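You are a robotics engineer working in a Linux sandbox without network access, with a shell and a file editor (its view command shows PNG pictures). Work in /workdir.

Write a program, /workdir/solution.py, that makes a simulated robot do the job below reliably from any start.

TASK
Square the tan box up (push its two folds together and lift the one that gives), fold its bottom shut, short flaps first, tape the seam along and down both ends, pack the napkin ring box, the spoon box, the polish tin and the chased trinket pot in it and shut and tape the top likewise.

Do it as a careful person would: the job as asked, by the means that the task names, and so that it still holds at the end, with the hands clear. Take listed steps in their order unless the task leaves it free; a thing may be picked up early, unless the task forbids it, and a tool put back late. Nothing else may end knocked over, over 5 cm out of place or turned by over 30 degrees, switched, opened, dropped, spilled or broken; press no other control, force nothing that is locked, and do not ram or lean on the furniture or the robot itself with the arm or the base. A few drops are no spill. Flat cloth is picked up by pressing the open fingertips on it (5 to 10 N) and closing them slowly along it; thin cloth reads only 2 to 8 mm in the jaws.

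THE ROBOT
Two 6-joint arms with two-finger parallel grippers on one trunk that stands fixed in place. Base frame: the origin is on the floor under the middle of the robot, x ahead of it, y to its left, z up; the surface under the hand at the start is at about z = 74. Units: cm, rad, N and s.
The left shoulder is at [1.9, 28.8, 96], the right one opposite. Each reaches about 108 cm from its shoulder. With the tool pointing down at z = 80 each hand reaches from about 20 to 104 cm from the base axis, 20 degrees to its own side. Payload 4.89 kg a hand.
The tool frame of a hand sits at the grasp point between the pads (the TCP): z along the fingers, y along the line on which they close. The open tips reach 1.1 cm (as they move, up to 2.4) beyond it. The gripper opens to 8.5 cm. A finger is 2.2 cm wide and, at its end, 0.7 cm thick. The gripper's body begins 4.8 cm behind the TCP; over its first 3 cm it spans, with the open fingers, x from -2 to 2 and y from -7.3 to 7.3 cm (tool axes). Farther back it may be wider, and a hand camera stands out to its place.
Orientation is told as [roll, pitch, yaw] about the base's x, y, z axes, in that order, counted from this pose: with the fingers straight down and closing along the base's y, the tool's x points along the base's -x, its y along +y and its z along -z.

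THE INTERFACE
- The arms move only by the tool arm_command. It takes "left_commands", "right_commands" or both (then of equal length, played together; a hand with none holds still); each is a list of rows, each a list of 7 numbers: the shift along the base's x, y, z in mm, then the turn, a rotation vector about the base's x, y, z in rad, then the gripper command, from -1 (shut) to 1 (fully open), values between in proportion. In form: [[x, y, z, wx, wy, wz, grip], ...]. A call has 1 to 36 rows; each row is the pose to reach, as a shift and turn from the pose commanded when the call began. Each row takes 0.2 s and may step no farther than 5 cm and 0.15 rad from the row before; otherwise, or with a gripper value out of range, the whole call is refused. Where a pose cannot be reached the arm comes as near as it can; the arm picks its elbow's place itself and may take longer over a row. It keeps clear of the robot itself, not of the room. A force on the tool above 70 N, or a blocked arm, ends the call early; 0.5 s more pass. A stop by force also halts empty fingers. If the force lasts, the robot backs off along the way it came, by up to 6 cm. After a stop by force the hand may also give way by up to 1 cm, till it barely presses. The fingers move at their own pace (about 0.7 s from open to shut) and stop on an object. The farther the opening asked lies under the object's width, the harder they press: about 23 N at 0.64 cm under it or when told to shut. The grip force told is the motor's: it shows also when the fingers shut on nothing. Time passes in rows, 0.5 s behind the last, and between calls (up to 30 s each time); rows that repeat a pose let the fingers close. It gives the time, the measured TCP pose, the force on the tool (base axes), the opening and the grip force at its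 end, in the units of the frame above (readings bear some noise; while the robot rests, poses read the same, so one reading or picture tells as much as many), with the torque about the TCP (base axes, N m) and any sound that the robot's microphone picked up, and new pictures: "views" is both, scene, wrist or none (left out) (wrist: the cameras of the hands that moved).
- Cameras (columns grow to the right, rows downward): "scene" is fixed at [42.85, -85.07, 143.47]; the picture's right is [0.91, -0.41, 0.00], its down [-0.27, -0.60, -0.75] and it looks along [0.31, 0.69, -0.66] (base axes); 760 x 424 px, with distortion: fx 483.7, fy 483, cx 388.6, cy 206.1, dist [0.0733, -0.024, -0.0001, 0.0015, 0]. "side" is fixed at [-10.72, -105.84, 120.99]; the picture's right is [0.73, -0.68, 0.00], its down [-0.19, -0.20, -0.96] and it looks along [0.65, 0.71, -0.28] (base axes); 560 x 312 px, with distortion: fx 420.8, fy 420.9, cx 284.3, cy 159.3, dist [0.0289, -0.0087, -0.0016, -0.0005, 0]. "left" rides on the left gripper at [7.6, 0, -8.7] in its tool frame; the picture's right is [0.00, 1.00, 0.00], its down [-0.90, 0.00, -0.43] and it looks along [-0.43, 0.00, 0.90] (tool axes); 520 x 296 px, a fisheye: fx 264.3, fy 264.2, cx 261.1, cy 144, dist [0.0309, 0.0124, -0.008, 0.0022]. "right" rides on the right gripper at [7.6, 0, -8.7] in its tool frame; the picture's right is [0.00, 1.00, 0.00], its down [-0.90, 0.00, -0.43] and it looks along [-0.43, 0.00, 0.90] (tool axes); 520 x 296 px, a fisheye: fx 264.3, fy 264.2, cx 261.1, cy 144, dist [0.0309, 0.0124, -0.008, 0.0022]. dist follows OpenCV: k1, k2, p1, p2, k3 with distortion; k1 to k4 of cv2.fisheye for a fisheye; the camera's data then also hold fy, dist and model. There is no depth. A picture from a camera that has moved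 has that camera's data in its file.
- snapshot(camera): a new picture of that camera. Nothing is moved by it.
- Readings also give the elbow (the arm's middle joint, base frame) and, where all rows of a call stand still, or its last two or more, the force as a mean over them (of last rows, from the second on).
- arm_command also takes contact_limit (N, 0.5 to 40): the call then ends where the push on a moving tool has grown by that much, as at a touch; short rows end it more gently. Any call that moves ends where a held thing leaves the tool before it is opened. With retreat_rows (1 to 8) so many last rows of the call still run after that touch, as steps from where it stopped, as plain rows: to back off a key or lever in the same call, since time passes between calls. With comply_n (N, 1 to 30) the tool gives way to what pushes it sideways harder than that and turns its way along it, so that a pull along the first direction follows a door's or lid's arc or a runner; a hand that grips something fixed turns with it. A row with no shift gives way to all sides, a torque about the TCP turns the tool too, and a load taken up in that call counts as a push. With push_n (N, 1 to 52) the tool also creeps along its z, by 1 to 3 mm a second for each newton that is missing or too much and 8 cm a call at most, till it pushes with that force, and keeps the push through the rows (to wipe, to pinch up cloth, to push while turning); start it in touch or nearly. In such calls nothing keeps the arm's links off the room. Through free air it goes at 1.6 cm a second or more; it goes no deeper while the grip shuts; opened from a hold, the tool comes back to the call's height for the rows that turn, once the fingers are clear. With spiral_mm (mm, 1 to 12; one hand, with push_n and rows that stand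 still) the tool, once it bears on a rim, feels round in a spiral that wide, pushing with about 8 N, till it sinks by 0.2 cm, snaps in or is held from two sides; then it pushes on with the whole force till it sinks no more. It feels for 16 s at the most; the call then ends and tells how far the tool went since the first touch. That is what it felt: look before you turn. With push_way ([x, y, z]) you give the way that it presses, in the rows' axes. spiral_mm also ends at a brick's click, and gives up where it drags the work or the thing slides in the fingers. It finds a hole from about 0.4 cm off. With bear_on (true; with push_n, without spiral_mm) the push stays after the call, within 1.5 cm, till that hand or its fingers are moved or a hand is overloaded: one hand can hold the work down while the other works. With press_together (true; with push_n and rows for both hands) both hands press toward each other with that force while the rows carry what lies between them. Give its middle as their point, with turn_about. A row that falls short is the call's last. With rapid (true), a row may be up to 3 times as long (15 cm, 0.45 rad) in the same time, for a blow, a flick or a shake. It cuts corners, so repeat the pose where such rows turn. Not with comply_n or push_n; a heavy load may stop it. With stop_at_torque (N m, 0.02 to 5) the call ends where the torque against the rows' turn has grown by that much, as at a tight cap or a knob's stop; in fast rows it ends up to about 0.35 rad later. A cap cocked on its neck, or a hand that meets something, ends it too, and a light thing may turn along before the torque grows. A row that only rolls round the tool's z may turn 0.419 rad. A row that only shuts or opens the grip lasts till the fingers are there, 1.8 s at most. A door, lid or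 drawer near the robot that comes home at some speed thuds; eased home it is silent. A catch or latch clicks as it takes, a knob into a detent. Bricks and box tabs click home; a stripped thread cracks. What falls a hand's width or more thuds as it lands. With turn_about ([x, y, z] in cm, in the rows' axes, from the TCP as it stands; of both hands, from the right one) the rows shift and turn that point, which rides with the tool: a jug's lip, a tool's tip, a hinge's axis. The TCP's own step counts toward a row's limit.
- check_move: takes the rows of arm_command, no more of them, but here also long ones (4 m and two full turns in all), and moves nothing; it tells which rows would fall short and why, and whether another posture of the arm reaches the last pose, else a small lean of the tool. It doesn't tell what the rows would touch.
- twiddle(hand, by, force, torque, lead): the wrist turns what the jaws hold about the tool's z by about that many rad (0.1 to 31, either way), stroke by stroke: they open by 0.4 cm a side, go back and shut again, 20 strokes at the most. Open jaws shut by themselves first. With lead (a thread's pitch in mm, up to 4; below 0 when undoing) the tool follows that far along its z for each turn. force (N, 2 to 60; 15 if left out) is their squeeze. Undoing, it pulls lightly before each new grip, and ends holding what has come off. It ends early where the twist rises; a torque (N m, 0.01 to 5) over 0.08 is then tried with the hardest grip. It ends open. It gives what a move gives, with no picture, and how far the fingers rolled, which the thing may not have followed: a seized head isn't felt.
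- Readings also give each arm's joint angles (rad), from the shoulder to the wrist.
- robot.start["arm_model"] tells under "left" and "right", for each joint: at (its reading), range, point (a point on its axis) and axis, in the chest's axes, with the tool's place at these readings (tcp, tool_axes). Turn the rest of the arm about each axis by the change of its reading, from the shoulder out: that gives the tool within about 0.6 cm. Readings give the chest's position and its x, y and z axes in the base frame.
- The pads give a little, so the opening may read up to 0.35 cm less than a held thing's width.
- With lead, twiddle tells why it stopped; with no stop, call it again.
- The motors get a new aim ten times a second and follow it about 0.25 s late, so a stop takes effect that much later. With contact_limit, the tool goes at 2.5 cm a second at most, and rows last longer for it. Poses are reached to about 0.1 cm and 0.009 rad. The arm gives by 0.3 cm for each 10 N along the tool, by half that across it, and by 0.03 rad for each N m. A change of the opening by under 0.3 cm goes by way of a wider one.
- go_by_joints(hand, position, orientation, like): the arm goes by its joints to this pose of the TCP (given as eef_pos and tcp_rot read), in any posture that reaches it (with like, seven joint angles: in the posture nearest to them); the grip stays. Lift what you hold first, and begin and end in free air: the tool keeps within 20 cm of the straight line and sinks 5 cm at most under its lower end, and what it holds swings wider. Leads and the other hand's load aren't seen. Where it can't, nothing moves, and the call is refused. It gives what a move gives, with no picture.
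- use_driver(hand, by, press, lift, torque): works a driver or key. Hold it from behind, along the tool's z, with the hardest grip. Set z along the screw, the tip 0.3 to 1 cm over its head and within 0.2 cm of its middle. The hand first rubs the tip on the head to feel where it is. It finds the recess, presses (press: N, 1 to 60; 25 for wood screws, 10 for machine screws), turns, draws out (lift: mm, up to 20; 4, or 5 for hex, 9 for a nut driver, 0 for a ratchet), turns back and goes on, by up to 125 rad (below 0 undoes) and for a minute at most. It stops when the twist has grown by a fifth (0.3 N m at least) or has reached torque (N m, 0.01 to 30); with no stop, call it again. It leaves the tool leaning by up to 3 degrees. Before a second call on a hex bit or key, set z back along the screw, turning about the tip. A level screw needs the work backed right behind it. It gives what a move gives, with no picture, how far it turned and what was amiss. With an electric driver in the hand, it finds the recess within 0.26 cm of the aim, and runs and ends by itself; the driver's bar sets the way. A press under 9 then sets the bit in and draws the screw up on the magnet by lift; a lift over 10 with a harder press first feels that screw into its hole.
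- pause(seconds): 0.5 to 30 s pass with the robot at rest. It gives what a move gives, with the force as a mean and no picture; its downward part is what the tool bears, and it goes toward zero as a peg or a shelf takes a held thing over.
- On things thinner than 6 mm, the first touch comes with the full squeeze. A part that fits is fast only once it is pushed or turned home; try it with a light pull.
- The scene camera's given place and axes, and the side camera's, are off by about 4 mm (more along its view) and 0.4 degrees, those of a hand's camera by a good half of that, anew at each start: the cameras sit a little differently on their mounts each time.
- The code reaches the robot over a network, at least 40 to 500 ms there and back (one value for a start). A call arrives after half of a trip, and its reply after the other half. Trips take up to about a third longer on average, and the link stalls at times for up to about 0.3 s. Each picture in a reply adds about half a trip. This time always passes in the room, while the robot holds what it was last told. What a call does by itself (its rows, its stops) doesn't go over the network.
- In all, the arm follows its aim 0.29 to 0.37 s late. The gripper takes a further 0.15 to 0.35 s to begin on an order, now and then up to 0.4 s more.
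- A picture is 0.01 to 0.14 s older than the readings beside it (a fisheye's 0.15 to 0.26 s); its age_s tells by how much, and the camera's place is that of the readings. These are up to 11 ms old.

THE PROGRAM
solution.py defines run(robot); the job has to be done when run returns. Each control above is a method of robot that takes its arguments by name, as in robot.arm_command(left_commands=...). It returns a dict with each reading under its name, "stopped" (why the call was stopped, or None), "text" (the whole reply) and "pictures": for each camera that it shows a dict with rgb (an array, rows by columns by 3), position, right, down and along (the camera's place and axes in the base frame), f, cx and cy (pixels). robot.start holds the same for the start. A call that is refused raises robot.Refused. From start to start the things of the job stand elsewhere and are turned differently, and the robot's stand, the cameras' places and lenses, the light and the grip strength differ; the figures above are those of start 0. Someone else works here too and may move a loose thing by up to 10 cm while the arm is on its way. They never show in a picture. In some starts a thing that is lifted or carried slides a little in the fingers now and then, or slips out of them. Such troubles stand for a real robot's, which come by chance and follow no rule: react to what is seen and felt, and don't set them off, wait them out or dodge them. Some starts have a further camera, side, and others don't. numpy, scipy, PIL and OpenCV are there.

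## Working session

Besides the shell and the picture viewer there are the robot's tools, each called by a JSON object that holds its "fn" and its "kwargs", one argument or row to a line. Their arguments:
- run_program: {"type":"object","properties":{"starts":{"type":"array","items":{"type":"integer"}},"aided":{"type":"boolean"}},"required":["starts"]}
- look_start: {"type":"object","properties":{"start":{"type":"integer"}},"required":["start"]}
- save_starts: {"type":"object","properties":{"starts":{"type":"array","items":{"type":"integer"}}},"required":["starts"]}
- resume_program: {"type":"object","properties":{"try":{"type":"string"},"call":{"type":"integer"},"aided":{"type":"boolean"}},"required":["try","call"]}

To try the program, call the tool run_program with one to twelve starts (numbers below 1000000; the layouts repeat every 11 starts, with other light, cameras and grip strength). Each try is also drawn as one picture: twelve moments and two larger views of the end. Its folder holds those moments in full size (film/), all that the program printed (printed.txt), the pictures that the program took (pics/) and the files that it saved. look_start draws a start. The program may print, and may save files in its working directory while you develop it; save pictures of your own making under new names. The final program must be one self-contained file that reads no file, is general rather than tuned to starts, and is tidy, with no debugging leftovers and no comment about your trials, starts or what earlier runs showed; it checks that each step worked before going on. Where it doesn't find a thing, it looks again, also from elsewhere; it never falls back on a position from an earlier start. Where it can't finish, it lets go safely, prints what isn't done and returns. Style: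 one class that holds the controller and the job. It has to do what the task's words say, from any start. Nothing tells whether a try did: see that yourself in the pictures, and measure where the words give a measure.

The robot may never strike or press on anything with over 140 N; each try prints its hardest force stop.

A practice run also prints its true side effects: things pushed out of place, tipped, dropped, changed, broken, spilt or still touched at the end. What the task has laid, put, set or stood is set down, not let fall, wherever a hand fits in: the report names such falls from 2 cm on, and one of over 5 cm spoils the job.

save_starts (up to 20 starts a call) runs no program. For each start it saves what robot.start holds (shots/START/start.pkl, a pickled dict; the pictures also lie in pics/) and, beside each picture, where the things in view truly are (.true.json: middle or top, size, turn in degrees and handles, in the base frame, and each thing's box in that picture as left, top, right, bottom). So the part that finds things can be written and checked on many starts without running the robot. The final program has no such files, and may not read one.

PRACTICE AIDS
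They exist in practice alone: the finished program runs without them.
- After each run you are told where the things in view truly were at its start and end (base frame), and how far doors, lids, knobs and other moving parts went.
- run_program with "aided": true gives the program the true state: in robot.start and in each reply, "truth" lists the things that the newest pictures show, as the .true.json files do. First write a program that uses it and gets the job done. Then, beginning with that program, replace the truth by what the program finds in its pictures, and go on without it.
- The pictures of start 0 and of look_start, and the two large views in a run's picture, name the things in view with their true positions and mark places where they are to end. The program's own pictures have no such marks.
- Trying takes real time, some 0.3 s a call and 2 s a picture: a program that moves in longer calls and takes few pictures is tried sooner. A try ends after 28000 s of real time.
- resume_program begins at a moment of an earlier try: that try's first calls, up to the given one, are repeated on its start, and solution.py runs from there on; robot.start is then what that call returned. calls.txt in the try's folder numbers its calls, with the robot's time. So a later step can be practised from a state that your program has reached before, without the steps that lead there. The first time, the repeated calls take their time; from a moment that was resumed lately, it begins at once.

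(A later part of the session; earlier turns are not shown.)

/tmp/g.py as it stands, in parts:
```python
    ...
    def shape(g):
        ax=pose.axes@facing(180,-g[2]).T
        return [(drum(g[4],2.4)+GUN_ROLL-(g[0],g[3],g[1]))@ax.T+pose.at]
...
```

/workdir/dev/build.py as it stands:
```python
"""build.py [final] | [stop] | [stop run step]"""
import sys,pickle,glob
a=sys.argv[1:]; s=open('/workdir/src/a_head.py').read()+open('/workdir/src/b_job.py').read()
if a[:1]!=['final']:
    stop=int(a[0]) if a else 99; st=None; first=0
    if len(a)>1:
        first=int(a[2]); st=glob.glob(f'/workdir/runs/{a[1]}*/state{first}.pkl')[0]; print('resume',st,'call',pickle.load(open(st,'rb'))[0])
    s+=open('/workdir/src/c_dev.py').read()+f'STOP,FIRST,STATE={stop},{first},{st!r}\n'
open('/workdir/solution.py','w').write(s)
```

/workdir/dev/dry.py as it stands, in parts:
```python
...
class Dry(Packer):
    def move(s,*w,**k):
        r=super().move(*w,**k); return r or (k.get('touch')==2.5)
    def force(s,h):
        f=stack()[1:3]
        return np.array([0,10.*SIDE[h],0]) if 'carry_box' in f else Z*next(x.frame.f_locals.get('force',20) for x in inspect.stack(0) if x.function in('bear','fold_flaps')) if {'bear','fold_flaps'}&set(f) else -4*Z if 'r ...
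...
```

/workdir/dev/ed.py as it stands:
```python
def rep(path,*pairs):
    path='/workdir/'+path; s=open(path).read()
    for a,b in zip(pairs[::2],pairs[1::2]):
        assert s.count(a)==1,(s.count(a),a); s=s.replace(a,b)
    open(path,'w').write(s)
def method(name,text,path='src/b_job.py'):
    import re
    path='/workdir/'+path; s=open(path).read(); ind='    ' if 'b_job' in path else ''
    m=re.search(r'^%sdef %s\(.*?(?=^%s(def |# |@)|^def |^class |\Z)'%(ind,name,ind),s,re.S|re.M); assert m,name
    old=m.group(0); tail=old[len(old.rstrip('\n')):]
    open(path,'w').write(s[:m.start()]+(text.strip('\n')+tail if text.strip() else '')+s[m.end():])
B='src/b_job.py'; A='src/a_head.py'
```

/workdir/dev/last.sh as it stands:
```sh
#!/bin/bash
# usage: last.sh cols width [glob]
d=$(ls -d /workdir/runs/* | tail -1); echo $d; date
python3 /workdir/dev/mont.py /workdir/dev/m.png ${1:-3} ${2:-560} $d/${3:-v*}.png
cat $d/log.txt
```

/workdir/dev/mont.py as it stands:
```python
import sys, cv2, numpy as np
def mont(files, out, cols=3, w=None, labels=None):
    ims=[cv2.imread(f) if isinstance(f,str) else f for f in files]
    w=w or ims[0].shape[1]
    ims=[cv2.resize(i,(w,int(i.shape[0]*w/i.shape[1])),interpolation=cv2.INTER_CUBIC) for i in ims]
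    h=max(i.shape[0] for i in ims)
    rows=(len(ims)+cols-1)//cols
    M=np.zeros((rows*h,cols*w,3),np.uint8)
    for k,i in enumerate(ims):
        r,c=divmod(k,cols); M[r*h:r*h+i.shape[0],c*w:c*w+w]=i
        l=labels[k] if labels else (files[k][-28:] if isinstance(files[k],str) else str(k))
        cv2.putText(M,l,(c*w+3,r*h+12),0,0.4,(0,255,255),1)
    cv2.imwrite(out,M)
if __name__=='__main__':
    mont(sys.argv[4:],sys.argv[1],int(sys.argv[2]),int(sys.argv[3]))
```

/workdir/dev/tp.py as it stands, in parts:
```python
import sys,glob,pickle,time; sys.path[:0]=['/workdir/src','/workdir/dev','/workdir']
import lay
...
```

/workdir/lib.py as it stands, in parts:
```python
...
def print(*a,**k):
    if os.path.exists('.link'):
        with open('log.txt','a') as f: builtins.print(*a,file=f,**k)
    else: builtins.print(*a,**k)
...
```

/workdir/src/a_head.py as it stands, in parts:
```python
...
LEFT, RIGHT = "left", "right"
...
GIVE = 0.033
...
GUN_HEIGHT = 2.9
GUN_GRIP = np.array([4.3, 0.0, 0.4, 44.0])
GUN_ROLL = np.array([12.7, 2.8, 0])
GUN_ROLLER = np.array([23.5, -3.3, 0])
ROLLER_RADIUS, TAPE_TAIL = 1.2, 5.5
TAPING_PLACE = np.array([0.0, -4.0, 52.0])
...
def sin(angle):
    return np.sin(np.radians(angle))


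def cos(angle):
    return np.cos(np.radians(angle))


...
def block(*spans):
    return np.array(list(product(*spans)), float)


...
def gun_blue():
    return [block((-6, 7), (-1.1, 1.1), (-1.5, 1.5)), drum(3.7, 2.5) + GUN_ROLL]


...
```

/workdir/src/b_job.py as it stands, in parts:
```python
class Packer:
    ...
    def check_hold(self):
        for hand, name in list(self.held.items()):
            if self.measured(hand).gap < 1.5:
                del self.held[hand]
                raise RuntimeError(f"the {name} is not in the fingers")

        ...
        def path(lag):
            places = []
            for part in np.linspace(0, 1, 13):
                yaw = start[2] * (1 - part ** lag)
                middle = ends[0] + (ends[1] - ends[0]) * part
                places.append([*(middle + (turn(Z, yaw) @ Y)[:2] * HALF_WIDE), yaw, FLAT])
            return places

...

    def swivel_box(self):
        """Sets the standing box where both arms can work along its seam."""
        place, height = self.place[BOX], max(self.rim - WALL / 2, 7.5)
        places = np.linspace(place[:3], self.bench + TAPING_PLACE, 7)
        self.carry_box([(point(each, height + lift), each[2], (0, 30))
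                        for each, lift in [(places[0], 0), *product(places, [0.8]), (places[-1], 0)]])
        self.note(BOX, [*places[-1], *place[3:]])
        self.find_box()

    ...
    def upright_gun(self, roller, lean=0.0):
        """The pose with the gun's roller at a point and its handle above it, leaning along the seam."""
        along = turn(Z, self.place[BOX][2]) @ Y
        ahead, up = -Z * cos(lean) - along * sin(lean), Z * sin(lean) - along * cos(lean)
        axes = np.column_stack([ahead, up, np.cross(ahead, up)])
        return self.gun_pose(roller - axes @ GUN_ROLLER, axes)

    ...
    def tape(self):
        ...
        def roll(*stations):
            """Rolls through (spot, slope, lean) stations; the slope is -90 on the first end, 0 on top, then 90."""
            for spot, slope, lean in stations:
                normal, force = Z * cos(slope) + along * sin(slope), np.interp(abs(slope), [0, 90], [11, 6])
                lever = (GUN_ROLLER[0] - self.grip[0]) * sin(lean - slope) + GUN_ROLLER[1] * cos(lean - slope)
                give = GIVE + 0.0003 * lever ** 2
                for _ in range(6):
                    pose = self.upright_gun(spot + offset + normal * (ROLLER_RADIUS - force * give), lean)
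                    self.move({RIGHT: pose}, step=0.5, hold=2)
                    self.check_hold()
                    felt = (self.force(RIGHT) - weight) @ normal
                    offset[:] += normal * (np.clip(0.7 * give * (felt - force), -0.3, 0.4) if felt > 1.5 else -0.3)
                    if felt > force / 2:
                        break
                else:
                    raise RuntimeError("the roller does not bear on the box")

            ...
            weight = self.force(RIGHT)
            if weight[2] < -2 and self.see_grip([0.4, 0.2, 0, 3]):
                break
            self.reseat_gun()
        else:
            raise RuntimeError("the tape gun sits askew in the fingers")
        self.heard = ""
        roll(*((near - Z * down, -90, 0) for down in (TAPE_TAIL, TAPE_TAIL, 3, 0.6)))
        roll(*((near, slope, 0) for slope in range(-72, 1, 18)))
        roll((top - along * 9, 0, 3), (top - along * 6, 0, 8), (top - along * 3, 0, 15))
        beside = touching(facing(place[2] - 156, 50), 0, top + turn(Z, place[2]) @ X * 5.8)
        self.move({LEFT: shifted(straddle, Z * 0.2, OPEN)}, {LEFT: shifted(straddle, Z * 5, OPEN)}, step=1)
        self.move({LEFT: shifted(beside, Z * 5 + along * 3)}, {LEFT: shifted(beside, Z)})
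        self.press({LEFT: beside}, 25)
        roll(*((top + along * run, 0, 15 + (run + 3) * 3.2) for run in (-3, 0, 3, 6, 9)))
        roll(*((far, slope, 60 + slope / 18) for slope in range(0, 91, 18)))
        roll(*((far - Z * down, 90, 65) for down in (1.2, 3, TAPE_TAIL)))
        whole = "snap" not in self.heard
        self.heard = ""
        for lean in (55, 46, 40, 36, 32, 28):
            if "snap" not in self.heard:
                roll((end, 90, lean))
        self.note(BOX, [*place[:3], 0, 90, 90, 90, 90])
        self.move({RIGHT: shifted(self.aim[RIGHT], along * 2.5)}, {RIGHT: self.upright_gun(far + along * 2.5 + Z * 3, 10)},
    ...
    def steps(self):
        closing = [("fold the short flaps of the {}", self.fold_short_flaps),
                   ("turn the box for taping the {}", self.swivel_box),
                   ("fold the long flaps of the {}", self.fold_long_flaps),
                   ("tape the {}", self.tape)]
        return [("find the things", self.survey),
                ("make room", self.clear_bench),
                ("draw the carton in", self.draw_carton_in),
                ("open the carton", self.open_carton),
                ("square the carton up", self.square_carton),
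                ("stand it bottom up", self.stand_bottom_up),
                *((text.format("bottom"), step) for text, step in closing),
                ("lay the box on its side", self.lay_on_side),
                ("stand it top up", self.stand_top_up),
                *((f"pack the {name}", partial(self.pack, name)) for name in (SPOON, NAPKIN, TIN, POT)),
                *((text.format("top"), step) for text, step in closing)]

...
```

{"fn": "resume_program", "kwargs": {
  "try": "029_start7",
  "call": 91,
  "aided": true
}}

```text
start 7: the program ran to its end; ended at 336 s after 42 calls; force stops 0; side effects: order carton back bottom is still touched; order gun is still touched; picture: runs/030_start7/film.png
truly, at the start (base frame, cm): tan box middle [76.5, -2.5, 74.2], turned -90.0 degrees; napkin ring box middle [79.1, 32.4, 76.2], turned 133.0 degrees; tan box inside top [71.5, -2.5, 81.8], turned -90.0 degrees; spoon box middle [65.6, 31.2, 75.3], turned 130.0 degrees; polish tin middle [75.6, 16.8, 75.5], turned 123.0 degrees; chased trinket pot middle [95.1, 10.9, 75.9], turned -151.0 degrees; tan box right bottom flap middle [67.5, -21.0, 74.4], turned to -0.0 degrees (shut 90.0, open 0.0); tan box back bottom flap middle [67.1, -17.5, 75.1], turned to 0.0 degrees (shut 90.0, open 0.0); tan box right wall middle [76.5, -21.0, 74.4], turned to 2.0 degrees (shut 90.0, open 0.0); tan box back wall middle [76.5, -17.5, 75.1], turned to 178.0 degrees (shut 90.0, open 0.0); tan box right top flap middle [85.5, -21.0, 74.4], turned to -0.0 degrees (shut 90.0, open 0.0); blue tape gun middle [78.9, -43.6, 76.9], turned 10.0 degrees; tan box back top flap middle [85.9, -17.5, 75.1], turned to 0.0 degrees (shut 90.0, open 0.0); tan box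 front bottom flap middle [67.1, -2.5, 74.2], turned to 0.0 degrees (shut 90.0, open 0.0); tan box left bottom flap middle [67.5, 1.0, 74.8], turned to 0.0 degrees (shut 90.0, open 0.0); tan box left wall middle [76.5, 1.0, 74.8], turned to 2.0 degrees (shut 90.0, open 0.0)
truly, at the end (base frame, cm): tan box middle [68.8, -14.7, 87.1], turned -38.0 degrees; napkin ring box middle [79.1, 32.4, 76.2], turned 133.0 degrees; tan box inside top [73.5, -8.6, 92.1], turned -38.0 degrees; spoon box middle [65.6, 31.2, 75.3], turned 130.0 degrees; polish tin middle [76.2, 18.1, 75.5], turned 123.0 degrees; chased trinket pot middle [95.1, 10.9, 75.9], turned -151.0 degrees; tan box back bottom flap middle [75.9, -5.6, 92.7], turned to 90.3 degrees (shut 90.0, open 0.0); blue tape gun middle [56.2, 5.4, 102.4], turned -41.0 degrees; tan box back wall middle [78.3, -2.6, 87.1], turned to 90.2 degrees (shut 90.0, open 0.0); tan box left bottom flap middle [67.7, -4.1, 92.3], turned to 90.0 degrees (shut 90.0, open 0.0); tan box right bottom flap middle [79.4, -13.1, 92.3], turned to 90.0 degrees (shut 90.0, open 0.0); tan box front bottom flap middle [71.2, -11.7, 92.7], turned to 90.3 degrees (shut 90.0, open 0.0); tan box left wall middle [64.7, -1.8, 87.1], turned to 89.8 degrees (shut 90.0, open 0.0); tan box right wall middle [82.4, -15.5, 87.1], turned to 89.8 degrees (shut 90.0, open 0.0); tan box back top flap middle [78.2, -2.7, 77.8], turned to 2.6 degrees (shut 90.0, open 0.0); tan box left top flap middle [64.7, -1.8, 78.1], turned to 0.0 degrees (shut 90.0, open 0.0)
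truly, parts that move: tan box right bottom flap turns from 90 (shut) to 0 (open) degrees: -0 at the start, -0 to 90.4 on the way, 90 at the end; tan box back bottom flap turns from 90 (shut) to 0 (open) degrees: 0 at the start, 0 to 90.3 on the way, 90.3 at the end; tan box right wall turns from 90 (shut) to 0 (open) degrees: 2 at the start, 2 to 90.5 on the way, 89.8 at the end; tan box back wall turns from 90 (shut) to 0 (open) degrees: 178 at the start, 89.5 to 178 on the way, 90.2 at the end; tan box right top flap turns from 90 (shut) to 0 (open) degrees: -0 at the start, -0 to -0 on the way, -0 at the end; tan box back top flap turns from 90 (shut) to 0 (open) degrees: 0 at the start, 0 to 2.6 on the way, 2.6 at the end; tan box front bottom flap turns from 90 (shut) to 0 (open) degrees: 0 at the start, 0 to 90.3 on the way, 90.3 at the end; tan box left bottom flap turns from 90 (shut) to 0 (open) degrees: 0 at the start, 0 to 90.4 on the way, 90 at the end
Stopped, because the roller does not bear on the box. Not done: tape the bottom, lay the box on its side, stand it top up, pack the spoon box, pack the napkin ring box, pack the polish tin, pack the chased trinket pot, fold the short flaps of the top.
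```

```bash
cd /workdir && dev/last.sh 4 450 | grep -v "swivel\|fold_fl\|find_box\|take_gun" | cut -c1-150
```

```text
/workdir/runs/030_start7
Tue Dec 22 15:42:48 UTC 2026
=== step 9 tape the bottom (call 91) 15:39:43
92 [234] tape/travel l [ 66.8  -3.2 101.7] F[0 0 0] g6.5
93 [236] tape l [66.7 -3.4 95.2] F[ 0  0 11] g6.7
94 [238] tape/press l [66.7 -3.4 94.8] F[ 1 -2 12] g6.7
95 [240] tape/press/bear l [66.7 -3.4 94.7] F[ 2 -3 21] g6.7
   SEE tape gun [ 70.3  -47.07   9.64] c=0.97 TRUE [70.0, -46.9, 76.9] 10.0 0
   GRIP [ 4.47  0.17  0.42 44.  ] [-0.29 -0.02 -0.15] [ 9.05  1.69 -0.2 ] True
103 [267] tape/carry_gun r [ 87.1 -21.1  99. ] F[ 0  0 -4] g2.2
104 [270] tape r [ 85.6 -19.7 106.2] F[ 0  0 -4] g2.2
   GRIP [ 4.09  0.26  0.42 49.2 ] [-0.55 -0.03  0.1 ] [ 8.81  1.69 -0.15] True
106 [273] tape/roll r [ 84.5 -18.7 106.9] F[ 6 -4 -4] g2.2 heard: rip
107 [274] tape/roll r [ 84.6 -18.7 106.8] F[ 5 -4 -5] g2.2
108 [277] tape/roll r [ 84.5 -18.6 109.3] F[ 5 -4 -5] g2.2 heard: rip
109 [279] tape/roll r [ 84.5 -18.6 111.7] F[ 5 -4 -5] g2.2 heard: rip
110 [281] tape/roll r [ 84.4 -18.5 112.5] F[ 2 -2 -1] g2.2 heard: rip
111 [283] tape/roll r [ 84.2 -18.4 112.6] F[ 4 -2  1] g2.2
112 [284] tape/roll r [ 84.1 -18.4 112.6] F[ 3 -2 -2] g2.2
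113 [286] tape/roll r [ 84.  -18.3 112.9] F[ 2 -2  0] g2.2
114 [287] tape/roll r [ 83.8 -18.  113. ] F[ 1 -1  1] g2.2
115 [289] tape/roll r [ 83.6 -17.9 113. ] F[1 0 5] g2.2
116 [291] tape/roll r [ 81.1 -16.1 113.1] F[1 0 6] g2.2 heard: rip
117 [295] tape/roll r [ 77.5 -12.9 113.2] F[1 0 5] g2.2 heard: rip, rip
118 [298] tape/roll r [ 73.4  -9.6 113.1] F[1 0 7] g2.2 heard: rip
119 [301] tape l [66.7 -3.4 99.7] F[ 0  1 -1] g8.5
120 [304] tape l [77.2 -2.5 96.1] F[ 0 -1  0] g0.0
121 [306] tape/press l [77.3 -2.4 95.2] F[-2 -1 12] g0.0
122 [308] tape/press/bear l [77.3 -2.4 95.2] F[-5  1 20] g0.0
123 [309] tape/roll r [ 73.4  -9.5 113.1] F[1 0 6] g2.2
124 [313] tape/roll r [ 68.5  -5.4 112.4] F[ 1 -1  6] g2.2 heard: rip, rip
125 [317] tape/roll r [ 63.7  -1.4 111.2] F[ 1 -1  7] g2.2 heard: rip
126 [321] tape/roll r [ 59.3   2.2 109.4] F[ 1 -1  7] g2.2 heard: rip, rip
127 [325] tape/roll r [ 55.1   5.8 107. ] F[ 1 -1  7] g2.3 heard: rip, rip
128 [328] tape/roll r [ 52.2   8.2 104.8] F[-1  0 -5] g2.2
129 [330] tape/roll r [ 52.1   8.2 104.4] F[ 0  0 -4] g2.2
130 [332] tape/roll r [ 52.1   8.2 104.2] F[ 0  1 -4] g2.2
131 [333] tape/roll r [ 52.2   8.2 103.8] F[ 0  0 -4] g2.2
132 [334] tape/roll r [ 52.1   8.3 103.6] F[ 0  0 -4] g2.2
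133 [336] tape/roll r [ 52.1   8.2 103.3] F[ 0  0 -4] g2.2
!!! TROUBLE the roller does not bear on the box
```

```bash
cd /workdir && cat > /tmp/e.py <<'E'
import sys; sys.path.insert(0,'/workdir/dev')
from ed import *
rep(B,'''                lever = (GUN_ROLLER[0] - self.grip[0]) * sin(lean - slope) + GUN_ROLLER[1] * cos(lean - slope)
                give = GIVE + 0.0003 * lever ** 2
                for _ in range(6):
                    pose = self.upright_gun(spot + offset + normal * (ROLLER_RADIUS - force * give), lean)
                    self.move({RIGHT: pose}, step=0.5, hold=2)
                    self.check_hold()
                    felt = (self.force(RIGHT) - weight) @ normal
                    offset[:] += normal * (np.clip(0.7 * give * (felt - force), -0.3, 0.4) if felt > 1.5 else -0.3)
''','''                lever = spot - self.upright_gun(spot, lean).at
                give = GIVE * normal + GUN_TWIST * np.cross(np.cross(lever, normal), lever)
                for _ in range(6):
                    pose = self.upright_gun(spot + offset + normal * ROLLER_RADIUS - force * give, lean)
                    self.move({RIGHT: pose}, step=0.6, hold=2)
                    self.check_hold()
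                    felt = (self.force(RIGHT) - weight) @ normal
                    error = np.clip(0.7 * (give @ normal) * (felt - force), -0.3, 0.4) if felt > 1.5 else -0.3
                    offset[:] += error * (Z if -90 < slope < 0 else normal)
''',"        roll(*((far, slope, 60 + slope / 18) for slope in range(0, 91, 18)))","        roll((far - along * 0.8, 0, 58), *((far, slope, 60 + slope / 18) for slope in range(18, 91, 18)))",
"    def swivel_box(self):\n        \"\"\"Sets the standing box where both arms can work along its seam.\"\"\"","    def swivel_box(self, offset):\n        \"\"\"Sets the standing box down at an offset (x, y, yaw) from the bench.\"\"\"",
"self.bench + TAPING_PLACE, 7)","self.bench + offset, 7)",'{}", self.swivel_box)','{}", partial(self.swivel_box, TAPING_PLACE))',
'''                ("lay the box on its side"''','''                ("turn the box back", partial(self.swivel_box, 0)),
                ("lay the box on its side"''')
rep(A,"GUN_ROLL = np.array([12.7,","GUN_TWIST = 0.00042\nGUN_ROLL = np.array([12.95,","block((-6, 7), (-1.1","block((-6, 7.2), (-1.1","GUN_GRIP = np.array([4.3,","GUN_GRIP = np.array([4.4,")
E
python3 /tmp/e.py; python3 dev/dry.py 7 2>&1 | cut -c1-200 | head -20; python3 dev/build.py 17 029 9
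```

```text
start 7
  park polish tin [75. 17.  0.] -> [74. 18.  0.] (0, 0, 0) 0.3s
   WARN l~poli 1.21 pack [73.  2. 78.]
   WARN l~chas 1.20 pack [ 73. -12.  79.]
The box is packed, and taped at the bottom and the top.
  bench [73.   -5.39  0.  ] leaflet [113.66 -10.05  -0.41] time 786
resume /workdir/runs/029_start7/state9.pkl call 91
```

{"fn": "resume_program", "kwargs": {
  "try": "029_start7",
  "call": 91,
  "aided": true
}}

```text
start 7: the program ran to its end; ended at 334 s after 43 calls; force stops 0; side effects: order carton back bottom is still touched; order gun is still touched; picture: runs/031_start7/film.png
truly, at the start (base frame, cm): tan box middle [76.5, -2.5, 74.2], turned -90.0 degrees; napkin ring box middle [79.1, 32.4, 76.2], turned 133.0 degrees; tan box inside top [71.5, -2.5, 81.8], turned -90.0 degrees; spoon box middle [65.6, 31.2, 75.3], turned 130.0 degrees; polish tin middle [75.6, 16.8, 75.5], turned 123.0 degrees; chased trinket pot middle [95.1, 10.9, 75.9], turned -151.0 degrees; tan box right bottom flap middle [67.5, -21.0, 74.4], turned to -0.0 degrees (shut 90.0, open 0.0); tan box back bottom flap middle [67.1, -17.5, 75.1], turned to 0.0 degrees (shut 90.0, open 0.0); tan box right wall middle [76.5, -21.0, 74.4], turned to 2.0 degrees (shut 90.0, open 0.0); tan box back wall middle [76.5, -17.5, 75.1], turned to 178.0 degrees (shut 90.0, open 0.0); tan box right top flap middle [85.5, -21.0, 74.4], turned to -0.0 degrees (shut 90.0, open 0.0); blue tape gun middle [78.9, -43.6, 76.9], turned 10.0 degrees; tan box back top flap middle [85.9, -17.5, 75.1], turned to 0.0 degrees (shut 90.0, open 0.0); tan box front bottom flap middle [67.1, -2.5, 74.2], turned to 0.0 degrees (shut 90.0, open 0.0); tan box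 left bottom flap middle [67.5, 1.0, 74.8], turned to 0.0 degrees (shut 90.0, open 0.0); tan box left wall middle [76.5, 1.0, 74.8], turned to 2.0 degrees (shut 90.0, open 0.0)
truly, at the end (base frame, cm): tan box middle [69.1, -15.3, 87.1], turned -38.0 degrees; napkin ring box middle [79.1, 32.4, 76.2], turned 133.0 degrees; tan box inside top [73.9, -9.3, 92.1], turned -38.0 degrees; spoon box middle [65.6, 31.2, 75.3], turned 130.0 degrees; polish tin middle [76.2, 18.1, 75.5], turned 123.0 degrees; chased trinket pot middle [95.1, 10.9, 75.9], turned -151.0 degrees; tan box back bottom flap middle [75.8, -5.8, 92.7], turned to 90.3 degrees (shut 90.0, open 0.0); blue tape gun middle [56.3, 4.9, 102.5], turned -51.0 degrees; tan box back wall middle [78.1, -2.8, 87.1], turned to 87.6 degrees (shut 90.0, open 0.0); tan box left bottom flap middle [67.9, -4.4, 92.3], turned to 90.0 degrees (shut 90.0, open 0.0); tan box front bottom flap middle [71.5, -12.3, 92.7], turned to 90.3 degrees (shut 90.0, open 0.0); tan box right bottom flap middle [79.3, -13.8, 92.3], turned to 90.0 degrees (shut 90.0, open 0.0); tan box left wall middle [64.8, -2.2, 87.1], turned to 92.4 degrees (shut 90.0, open 0.0); tan box right wall middle [82.4, -16.0, 87.1], turned to 92.4 degrees (shut 90.0, open 0.0); tan box back top flap middle [78.1, -2.9, 77.8], turned to 1.5 degrees (shut 90.0, open 0.0); tan box left top flap middle [64.8, -2.2, 78.2], turned to 0.0 degrees (shut 90.0, open 0.0)
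truly, parts that move: tan box right bottom flap turns from 90 (shut) to 0 (open) degrees: -0 at the start, -0 to 94 on the way, 90 at the end; tan box back bottom flap turns from 90 (shut) to 0 (open) degrees: 0 at the start, 0 to 90.6 on the way, 90.3 at the end; tan box right wall turns from 90 (shut) to 0 (open) degrees: 2 at the start, 2 to 92.4 on the way, 92.4 at the end; tan box back wall turns from 90 (shut) to 0 (open) degrees: 178 at the start, 87.6 to 178 on the way, 87.6 at the end; tan box right top flap turns from 90 (shut) to 0 (open) degrees: -0 at the start, -0 to -0 on the way, -0 at the end; tan box back top flap turns from 90 (shut) to 0 (open) degrees: 0 at the start, 0 to 1.5 on the way, 1.5 at the end; tan box front bottom flap turns from 90 (shut) to 0 (open) degrees: 0 at the start, 0 to 90.6 on the way, 90.3 at the end; tan box left bottom flap turns from 90 (shut) to 0 (open) degrees: 0 at the start, 0 to 93.9 on the way, 90 at the end
Stopped, because the roller does not bear on the box. Not done: tape the bottom, turn the box back, lay the box on its side, stand it top up, pack the spoon box, pack the napkin ring box, pack the polish tin, pack the chased trinket pot, fold the short flaps of the top.
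```

```bash
cd /workdir && dev/last.sh 4 450 | grep -v "swivel\|fold_fl\|find_box\|take_gun\|/press\|/travel" | cut -c1-150 | sed -n '5,8p;28,$p'
```

```text
   SEE tape gun [ 70.07 -47.08   9.54] c=0.97 TRUE [70.0, -46.9, 76.9] 10.0 0
   GRIP [ 4.76  0.18  0.29 44.  ] [ 0.06 -0.06 -0.2 ] [ 9.39  1.72 -0.18] True
103 [266] tape/carry_gun r [ 87.  -21.   98.8] F[ 0  1 -4] g2.2
104 [268] tape r [ 85.4 -19.7 106. ] F[ 0  0 -4] g2.2
126 [319] tape/roll r [ 55.2   5.7 106.7] F[1 0 5] g2.3
127 [322] tape/roll r [ 53.3   7.2 105.3] F[1 0 5] g2.3
128 [323] tape/roll r [ 52.    8.4 104.5] F[-3  3  5] g2.3
129 [326] tape/roll r [ 51.9   8.3 104.1] F[-1  1 -3] g2.2
130 [327] tape/roll r [ 52.1   8.4 103.9] F[-4  2 -3] g2.2
131 [329] tape/roll r [ 52.2   8.2 103.8] F[-4  4 -4] g2.2
132 [330] tape/roll r [ 52.2   8.2 103.6] F[-5  4 -4] g2.2
133 [332] tape/roll r [ 52.4   8.  103.4] F[-3  2 -4] g2.2
134 [333] tape/roll r [ 52.5   8.  103.2] F[-5  3 -3] g2.2
!!! TROUBLE the roller does not bear on the box
```

```bash
cd /workdir && sed -n '14,40p' runs/031_start7/log.txt | cut -c1-110; python3 dev/mont.py dev/m.png 2 760 $(ls runs/031_start7/film/* | tail -3) $(ls runs/030_start7/film/* | tail -1)
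```

```text
   GRIP [ 4.39  0.25  0.29 49.06] [-0.1  -0.02 -0.04] [ 9.24  1.76 -0.16] True
106 [271] tape/roll r [ 84.4 -18.6 106.7] F[ 6 -3 -4] g2.2 heard: rip
107 [273] tape/roll r [ 84.4 -18.6 106.6] F[ 5 -3 -4] g2.2
108 [275] tape/roll r [ 84.4 -18.5 109.1] F[ 5 -3 -4] g2.2 heard: rip
109 [277] tape/roll r [ 84.4 -18.5 111.5] F[ 4 -4 -5] g2.2 heard: rip
110 [279] tape/roll r [ 84.1 -18.3 112.6] F[ 3 -2  0] g2.2 heard: rip
111 [280] tape/roll r [ 84.1 -18.3 112.6] F[ 3 -2  0] g2.2
112 [282] tape/roll r [ 84.  -18.3 112.6] F[ 3 -2  1] g2.2
113 [284] tape/roll r [ 84.2 -18.4 112.6] F[ 3 -2  2] g2.2
114 [285] tape/roll r [ 84.5 -18.6 112.4] F[ 2 -2  2] g2.2
115 [288] tape/roll r [ 82.2 -16.8 112.8] F[ 9 -5  8] g2.3
116 [291] tape/roll r [ 78.1 -13.5 113.2] F[ 2 -2 12] g2.2
117 [294] tape/roll r [ 73.8  -9.9 113. ] F[ 1 -1  9] g2.2
118 [296] tape l [66.6 -3.3 99.9] F[0 0 0] g8.5
119 [300] tape l [77.  -2.5 96.1] F[0 0 0] g0.0
120 [302] tape/press l [77.2 -2.4 95.2] F[-1  0 15] g0.0
121 [304] tape/press/bear l [77.2 -2.4 95.2] F[-4  1 19] g0.0
122 [305] tape/roll r [ 73.8  -9.8 113. ] F[1 0 9] g2.2
123 [309] tape/roll r [ 68.7  -5.7 112.3] F[1 0 8] g2.2 heard: snap
124 [312] tape/roll r [ 64.   -1.6 111. ] F[ 0 -1  7] g2.2
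125 [316] tape/roll r [ 59.4   2.2 109.1] F[ 1 -1  6] g2.3
126 [319] tape/roll r [ 55.2   5.7 106.7] F[1 0 5] g2.3
127 [322] tape/roll r [ 53.3   7.2 105.3] F[1 0 5] g2.3
128 [323] tape/roll r [ 52.    8.4 104.5] F[-3  3  5] g2.3
129 [326] tape/roll r [ 51.9   8.3 104.1] F[-1  1 -3] g2.2
130 [327] tape/roll r [ 52.1   8.4 103.9] F[-4  2 -3] g2.2
131 [329] tape/roll r [ 52.2   8.2 103.8] F[-4  4 -4] g2.2
```

View /workdir/dev/m.png

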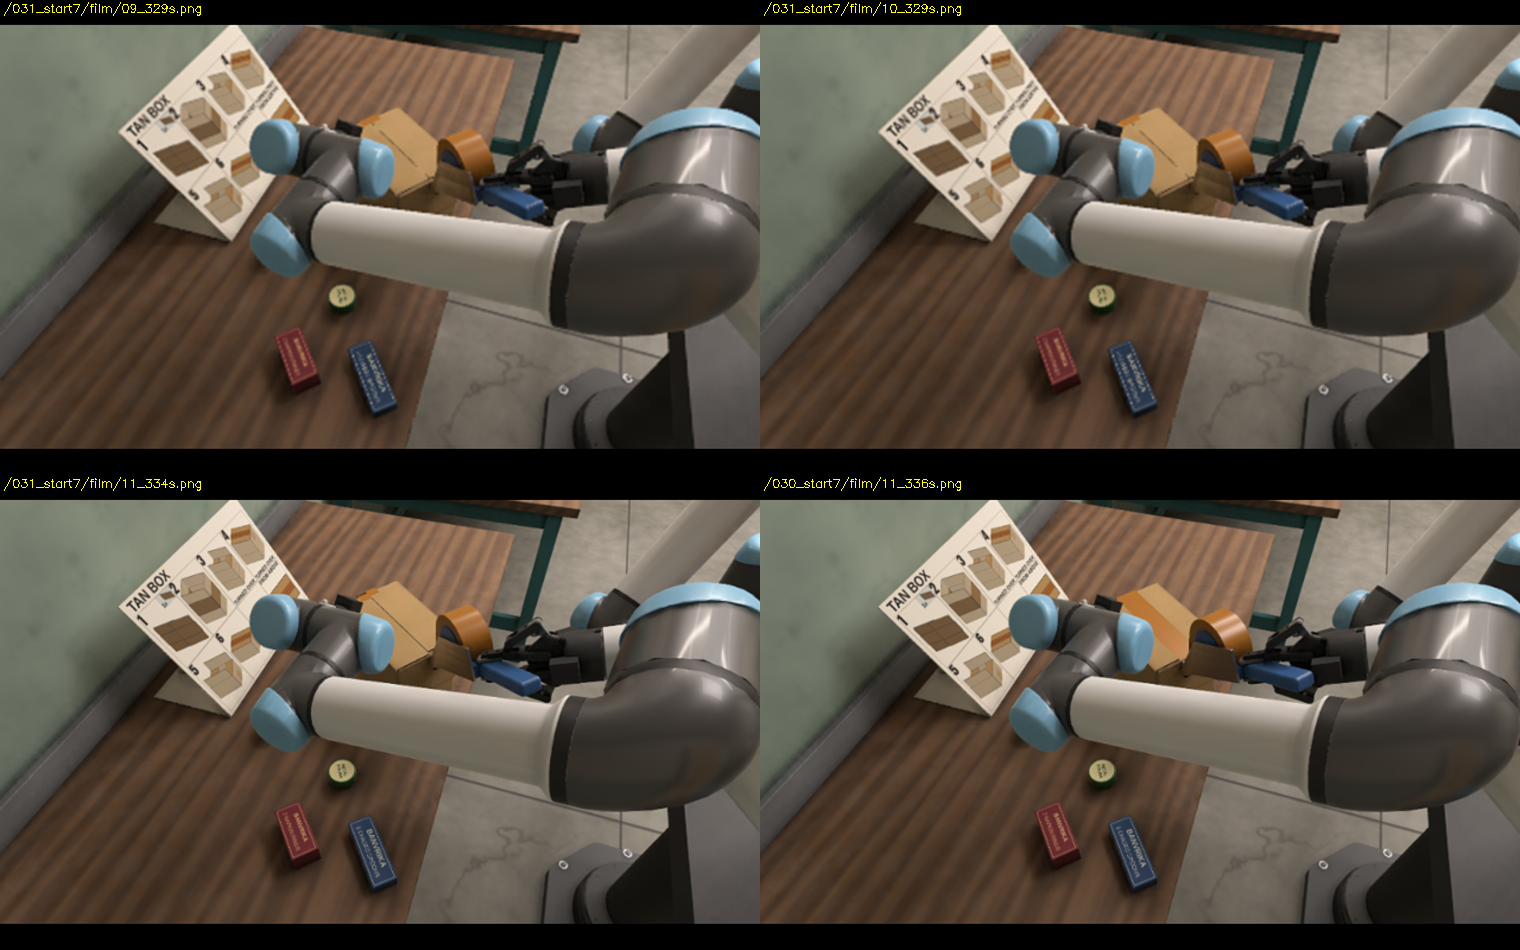

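```bash
cd /workdir && cat > /tmp/e.py <<'E'
import sys; sys.path.insert(0,'/workdir/dev')
from ed import *
rep(B,"np.interp(abs(slope), [0, 90], [11, 6])","{0: 8.5, 90: 6}.get(abs(slope), 5)",
'''                    felt = (self.force(RIGHT) - weight) @ normal
                    error = np.clip(0.7 * (give @ normal) * (felt - force), -0.3, 0.4) if felt > 1.5 else -0.3
                    offset[:] += error * (Z if -90 < slope < 0 else normal)
                    if felt > force / 2:
                        break
''','''                    felt = np.linalg.norm(self.force(RIGHT) - weight)
                    if felt > 2:
                        offset[:] += normal * np.clip(0.7 * (give @ normal) * (felt - force), 0 if slope % 90 else -0.3, 0.4)
                        break
                    offset[:] -= normal * 0.25
''',"        roll(*((near, slope, 0) for slope in range(-72, 1, 18)))\n        roll((top - along * 9, 0, 3),","        roll(*((near + along * run, slope, 0) for run, slope in ((0.15, -65), (0.35, -40), (0.65, -20), (1.2, 0))))\n        roll((top - along * 8.5, 0, 3),",
"*((far, slope, 60 + slope / 18) for slope in range(18, 91, 18)))","(far - along * 0.3, 25, 61), (far - along * 0.2, 50, 63), (far - Z * 0.3, 75, 64))")
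E
python3 /tmp/e.py; python3 dev/build.py 17 029 9
```

```text
resume /workdir/runs/029_start7/state9.pkl call 91
```

{"fn": "resume_program", "kwargs": {
  "try": "029_start7",
  "call": 91,
  "aided": true
}}

```text
start 7: the program ran to its end; ended at 485 s after 103 calls; force stops 0; side effects: none; picture: runs/032_start7/film.png
truly, at the start (base frame, cm): tan box middle [76.5, -2.5, 74.2], turned -90.0 degrees; napkin ring box middle [79.1, 32.4, 76.2], turned 133.0 degrees; tan box inside top [71.5, -2.5, 81.8], turned -90.0 degrees; spoon box middle [65.6, 31.2, 75.3], turned 130.0 degrees; polish tin middle [75.6, 16.8, 75.5], turned 123.0 degrees; chased trinket pot middle [95.1, 10.9, 75.9], turned -151.0 degrees; tan box right bottom flap middle [67.5, -21.0, 74.4], turned to -0.0 degrees (shut 90.0, open 0.0); tan box back bottom flap middle [67.1, -17.5, 75.1], turned to 0.0 degrees (shut 90.0, open 0.0); tan box right wall middle [76.5, -21.0, 74.4], turned to 2.0 degrees (shut 90.0, open 0.0); tan box back wall middle [76.5, -17.5, 75.1], turned to 178.0 degrees (shut 90.0, open 0.0); tan box right top flap middle [85.5, -21.0, 74.4], turned to -0.0 degrees (shut 90.0, open 0.0); blue tape gun middle [78.9, -43.6, 76.9], turned 10.0 degrees; tan box back top flap middle [85.9, -17.5, 75.1], turned to 0.0 degrees (shut 90.0, open 0.0); tan box front bottom flap middle [67.1, -2.5, 74.2], turned to 0.0 degrees (shut 90.0, open 0.0); tan box left bottom flap middle [67.5, 1.0, 74.8], turned to 0.0 degrees (shut 90.0, open 0.0); tan box left wall middle [76.5, 1.0, 74.8], turned to 2.0 degrees (shut 90.0, open 0.0)
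truly, at the end (base frame, cm): tan box middle [80.6, -5.2, 79.7], turned -90.0 degrees; napkin ring box middle [79.1, 32.4, 76.2], turned 133.0 degrees; tan box inside top [73.0, -5.2, 74.8], turned -90.0 degrees; spoon box middle [72.8, -5.2, 76.0], turned 90.0 degrees; polish tin middle [76.2, 18.1, 75.5], turned 123.0 degrees; chased trinket pot middle [95.1, 10.9, 75.9], turned -151.0 degrees; tan box back wall middle [65.3, -5.3, 79.7], turned to 90.4 degrees (shut 90.0, open 0.0); tan box back bottom flap middle [69.1, -5.3, 74.2], turned to 90.1 degrees (shut 90.0, open 0.0); tan box front bottom flap middle [76.8, -5.2, 74.2], turned to 90.1 degrees (shut 90.0, open 0.0); tan box right bottom flap middle [72.9, -12.6, 74.5], turned to 89.8 degrees (shut 90.0, open 0.0); tan box left bottom flap middle [73.0, 2.1, 74.5], turned to 89.8 degrees (shut 90.0, open 0.0); tan box back top flap middle [65.3, -5.3, 89.1], turned to 1.3 degrees (shut 90.0, open 0.0); tan box right wall middle [72.9, -16.4, 79.7], turned to 89.6 degrees (shut 90.0, open 0.0); tan box left wall middle [73.0, 5.9, 79.7], turned to 89.6 degrees (shut 90.0, open 0.0); tan box front top flap middle [80.6, -5.2, 89.1], turned to -0.0 degrees (shut 90.0, open 0.0); tan box right top flap middle [72.9, -16.4, 88.7], turned to -0.0 degrees (shut 90.0, open 0.0)
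truly, parts that move: tan box right bottom flap turns from 90 (shut) to 0 (open) degrees: -0 at the start, -0 to 96.6 on the way, 89.8 at the end; tan box back bottom flap turns from 90 (shut) to 0 (open) degrees: 0 at the start, 0 to 90.7 on the way, 90.1 at the end; tan box right wall turns from 90 (shut) to 0 (open) degrees: 2 at the start, 2 to 90.2 on the way, 89.6 at the end; tan box back wall turns from 90 (shut) to 0 (open) degrees: 178 at the start, 89.8 to 178 on the way, 90.4 at the end; tan box right top flap turns from 90 (shut) to 0 (open) degrees: -0 at the start, -0 to -0 on the way, -0 at the end; tan box back top flap turns from 90 (shut) to 0 (open) degrees: 0 at the start, 0 to 1.8 on the way, 1.3 at the end; tan box front bottom flap turns from 90 (shut) to 0 (open) degrees: 0 at the start, 0 to 90.3 on the way, 90.1 at the end; tan box left bottom flap turns from 90 (shut) to 0 (open) degrees: 0 at the start, 0 to 95.7 on the way, 89.8 at the end
Stopped, because the fingers do not get behind the spoon box. Not done: pack the spoon box, pack the napkin ring box, pack the polish tin, pack the chased trinket pot, fold the short flaps of the top.
```

```bash
cd /workdir && dev/last.sh 4 450 | grep -v "swivel\|fold_fl\|find_box\|take_gun\|/press\|/travel" | cut -c1-150 | sed -n '14,$p' | sed 's/  */ /g'
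```

```text
110 [279] tape/roll r [ 84.2 -18.5 112.5] F[ 2 -2 -1] g2.2 heard: rip
111 [280] tape/roll r [ 84. -18.3 112.8] F[ 2 -1 -2] g2.2
112 [282] tape/roll r [ 83.6 -18.1 113. ] F[ 0 0 -2] g2.2
113 [284] tape/roll r [ 83.3 -17.8 113. ] F[0 0 0] g2.2
114 [286] tape/roll r [ 81.4 -16.2 113.1] F[ 0 -1 3] g2.2 heard: rip
115 [289] tape/roll r [ 78.1 -13.4 113.2] F[1 0 6] g2.2 heard: rip
116 [292] tape/roll r [ 73.8 -9.9 113.1] F[0 0 4] g2.2 heard: rip, rip
117 [294] tape l [66.7 -3.5 99.8] F[0 0 0] g8.5
118 [298] tape l [77.2 -2.4 96.2] F[0 0 0] g0.0
121 [303] tape/roll r [ 73.8 -9.9 113.1] F[0 0 3] g2.2
122 [307] tape/roll r [ 68.9 -5.7 112.4] F[ 1 -1 6] g2.2 heard: rip
123 [310] tape/roll r [ 64. -1.8 111.2] F[ 1 -1 4] g2.2 heard: rip, rip
124 [314] tape/roll r [ 59.5 2. 109.5] F[ 0 -1 4] g2.2 heard: rip, rip
125 [318] tape/roll r [ 55.2 5.4 107.1] F[ 0 -1 4] g2.2 heard: rip
126 [320] tape/roll r [ 53.3 7. 105.8] F[1 0 5] g2.3 heard: rip
127 [322] tape/roll r [ 52.4 7.8 105.4] F[-2 1 -1] g2.2
128 [323] tape/roll r [ 51.9 8.3 104.8] F[ 0 0 -4] g2.2
129 [325] tape/roll r [ 52. 8.2 104.7] F[-1 0 -3] g2.2
130 [326] tape/roll r [ 52.1 8.2 104.7] F[-4 3 2] g2.2
131 [328] tape/roll r [ 51.7 8.5 104.1] F[-3 2 3] g2.2
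132 [330] tape/roll r [ 51.3 8.8 103.2] F[-9 7 11] g2.3
133 [332] tape/roll r [ 50.9 9.1 101.6] F[-13 10 14] g2.7
134 [334] tape/roll r [50.5 9.4 99.1] F[-15 11 12] g3.2
135 [337] tape/roll r [ 51.9 8.2 102. ] F[-18 14 18] g3.2
136 [339] tape/roll r [ 53.3 7. 104.4] F[-22 15 25] g3.3
137 [341] tape/roll r [ 54.2 6.2 105.9] F[-24 16 34] g3.3
138 [343] tape/roll r [ 54.9 5.6 106.8] F[-24 16 39] g3.3
139 [345] tape/roll r [ 55.5 5.1 107.6] F[-24 15 43] g3.3
140 [347] tape/roll r [ 56.3 4.4 108.4] F[-24 15 49] g3.3
141 [350] tape r [ 62.4 -0.2 115. ] F[ 0 0 -4] g2.2
142 [353] tape/put_gun_back r [ 88.8 -21.9 117.2] F[ 0 0 -4] g2.2 heard: snap
144 [364] tape/put_gun_back/carry_gun r [ 74.7 -45.8 82.2] F[ 0 0 -4] g2.2
145 [366] tape/put_gun_back r [ 74.6 -45.9 78.8] F[-1 0 -4] g2.2
146 [368] tape/put_gun_back r [ 74.7 -45.9 77.8] F[0 1 0] g2.2 stopped in row 4 (right hand): the force on the tool changed by as much as was asked; 
147 [370] tape/put_gun_back r [ 74.7 -45.9 77.8] F[ 0 0 -1] g5.1
148 [372] tape/put_gun_back r [ 74.6 -45.8 85.8] F[1 1 1] g5.1
149 [374] tape l [77.5 -2.6 98. ] F[ 0 -1 1] g0.0
 SEE tan box [74.24 -9.31 53.33 0. 90. 90. 90. 90. ] c=0.92 TRUE [74.5 -9.4 87.1] 55.0 backB=90.4 frontB=90.2 leftB=91 leftW=89.6 rightB=9
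=== step 10 turn the box back (call 152) 15:50:57
 SEE tan box [72.63 -5.25 1.59 0. 90. 90. 90. 90. ] c=0.96 TRUE [73. -5.35 87.1 ] 1.0 backB=90.3 frontB=90.2 leftB=90 leftW=89.6 rightB
=== step 11 lay the box on its side (call 162) 15:51:18
164 [410] lay_on_side/tip_box/carry_box l [71.3 9.6 87.9] F[-1 1 -1] g6.0 r [ 72. -19.9 87.5] F[ 0 0 -1] g6.0
165 [412] lay_on_side/tip_box/carry_box l [71.4 8. 87.9] F[-2 12 0] g6.1 r [ 72. -18.4 87.8] F[ 1 -12 1] g6.1
166 [419] lay_on_side/tip_box/carry_box l [73.7 8. 84.6] F[ 0 12 -1] g6.1 r [ 73.4 -18.4 84.2] F[ -1 -12 0] g6.1
167 [421] lay_on_side/tip_box/carry_box l [73.7 8.1 83.2] F[ 0 11 6] g6.2 r [ 73.5 -18.3 82.9] F[ 0 -8 6] g6.1
169 [424] lay_on_side/tip_box/carry_box l [73.6 9.1 82.8] F[ 0 0 -1] g6.0 r [ 73.6 -19.7 82.9] F[ 1 -1 0] g6.0
170 [426] lay_on_side/tip_box/carry_box l [73. 13.6 87.9] F[0 0 0] g6.0 r [ 73. -24.1 88. ] F[0 0 0] g6.0
=== step 12 stand it top up (call 170) 15:51:38
172 [432] stand_top_up/tip_box/carry_box l [72.1 9.5 82.5] F[0 0 0] g6.0 r [ 72.2 -20.3 82.2] F[0 0 0] g6.0
173 [434] stand_top_up/tip_box/carry_box l [72.1 7.9 82.5] F[0 8 0] g6.0 r [ 72.2 -18.5 82.5] F[ 1 -8 2] g6.1
174 [441] stand_top_up/tip_box/carry_box l [73.6 7.9 82. ] F[ 0 10 -1] g6.1 r [ 73.5 -18.6 82.1] F[ 0 -10 0] g6.1
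175 [443] stand_top_up/tip_box/carry_box l [73.6 7.9 80.6] F[-1 9 1] g6.1 r [ 73.7 -18.5 80.7] F[ 0 -10 0] g6.1
176 [445] stand_top_up/tip_box/carry_box l [73.6 9.1 80.6] F[1 1 0] g6.1 r [ 73.6 -19.7 80.7] F[1 0 0] g6.0
177 [447] stand_top_up/tip_box/carry_box l [73. 13.6 85.8] F[ 0 -1 0] g6.1 r [ 72.9 -24.1 85.9] F[1 0 0] g6.0
 SEE tan box [72.66 -5.1 0.07 0. 2.1 2.03 2.03 2.28] c=0.97 TRUE [72.9 -5.25 79.7 ] 0.0 backT=1.3 leftW=89.6 rightW=89.6
=== step 13 pack the spoon box (call 180) 15:52:02
 SEE spoon box [ 65.51 31.15 129.95] c=0.91 TRUE [65.6, 31.2, 75.3] 130.0 0
183 [456] pack/pick l [66. 30.8 81.5] F[0 0 0] g6.4
184 [459] pack/pick l [65.7 31.3 77.1] F[0 0 0] g6.4
185 [462] pack/pick l [65.7 31.3 77.1] F[0 0 0] g4.4
186 [463] pack/pick l [65.7 31.3 79.2] F[ 0 0 -1] g4.4
188 [472] pack/set_down l [72.7 -5.4 79.2] F[-1 0 -1] g4.4
189 [475] pack/set_down l [72.7 -5.3 77.9] F[0 1 0] g4.4 stopped in row 10 (left hand): the force on the tool changed by as much as was asked; the com
190 [477] pack/set_down l [72.7 -5.3 77.9] F[0 0 0] g5.4
191 [478] pack/shove l [72.8 -5.4 80.9] F[ 0 0 -1] g5.4
192 [481] pack/shove l [72.8 -5.4 80.9] F[0 0 0] g0.0
193 [482] pack/shove l [69.8 -5.5 81. ] F[0 0 0] g0.0
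194 [485] pack/shove l [69.7 -5.5 79. ] F[0 0 0] g0.0 stopped in row 6 (left hand): the force on the tool changed by as much as was asked; the command
!!! TROUBLE the fingers do not get behind the spoon box
```

```bash
cd /workdir && python3 -c "
import cv2
im=cv2.imread('runs/032_start7/film.png'); print(im.shape); h=im.shape[0]; cv2.imwrite('dev/m.png',im[int(h*.58):])"; grep "^194" runs/032_start7/log.txt; cat runs/032_start7/calls.txt | tail -3
```

```text
(1000, 1280, 3)
194 [485] pack/shove l [69.7 -5.5 79. ] F[0 0 0] g0.0 stopped in row 6 (left hand): the force on the tool changed by as much as was asked; the commanded pose now lies on the row's line, as far along as th
192 480.6 s arm_command
193 482.5 s arm_command
194 484.6 s arm_command
```

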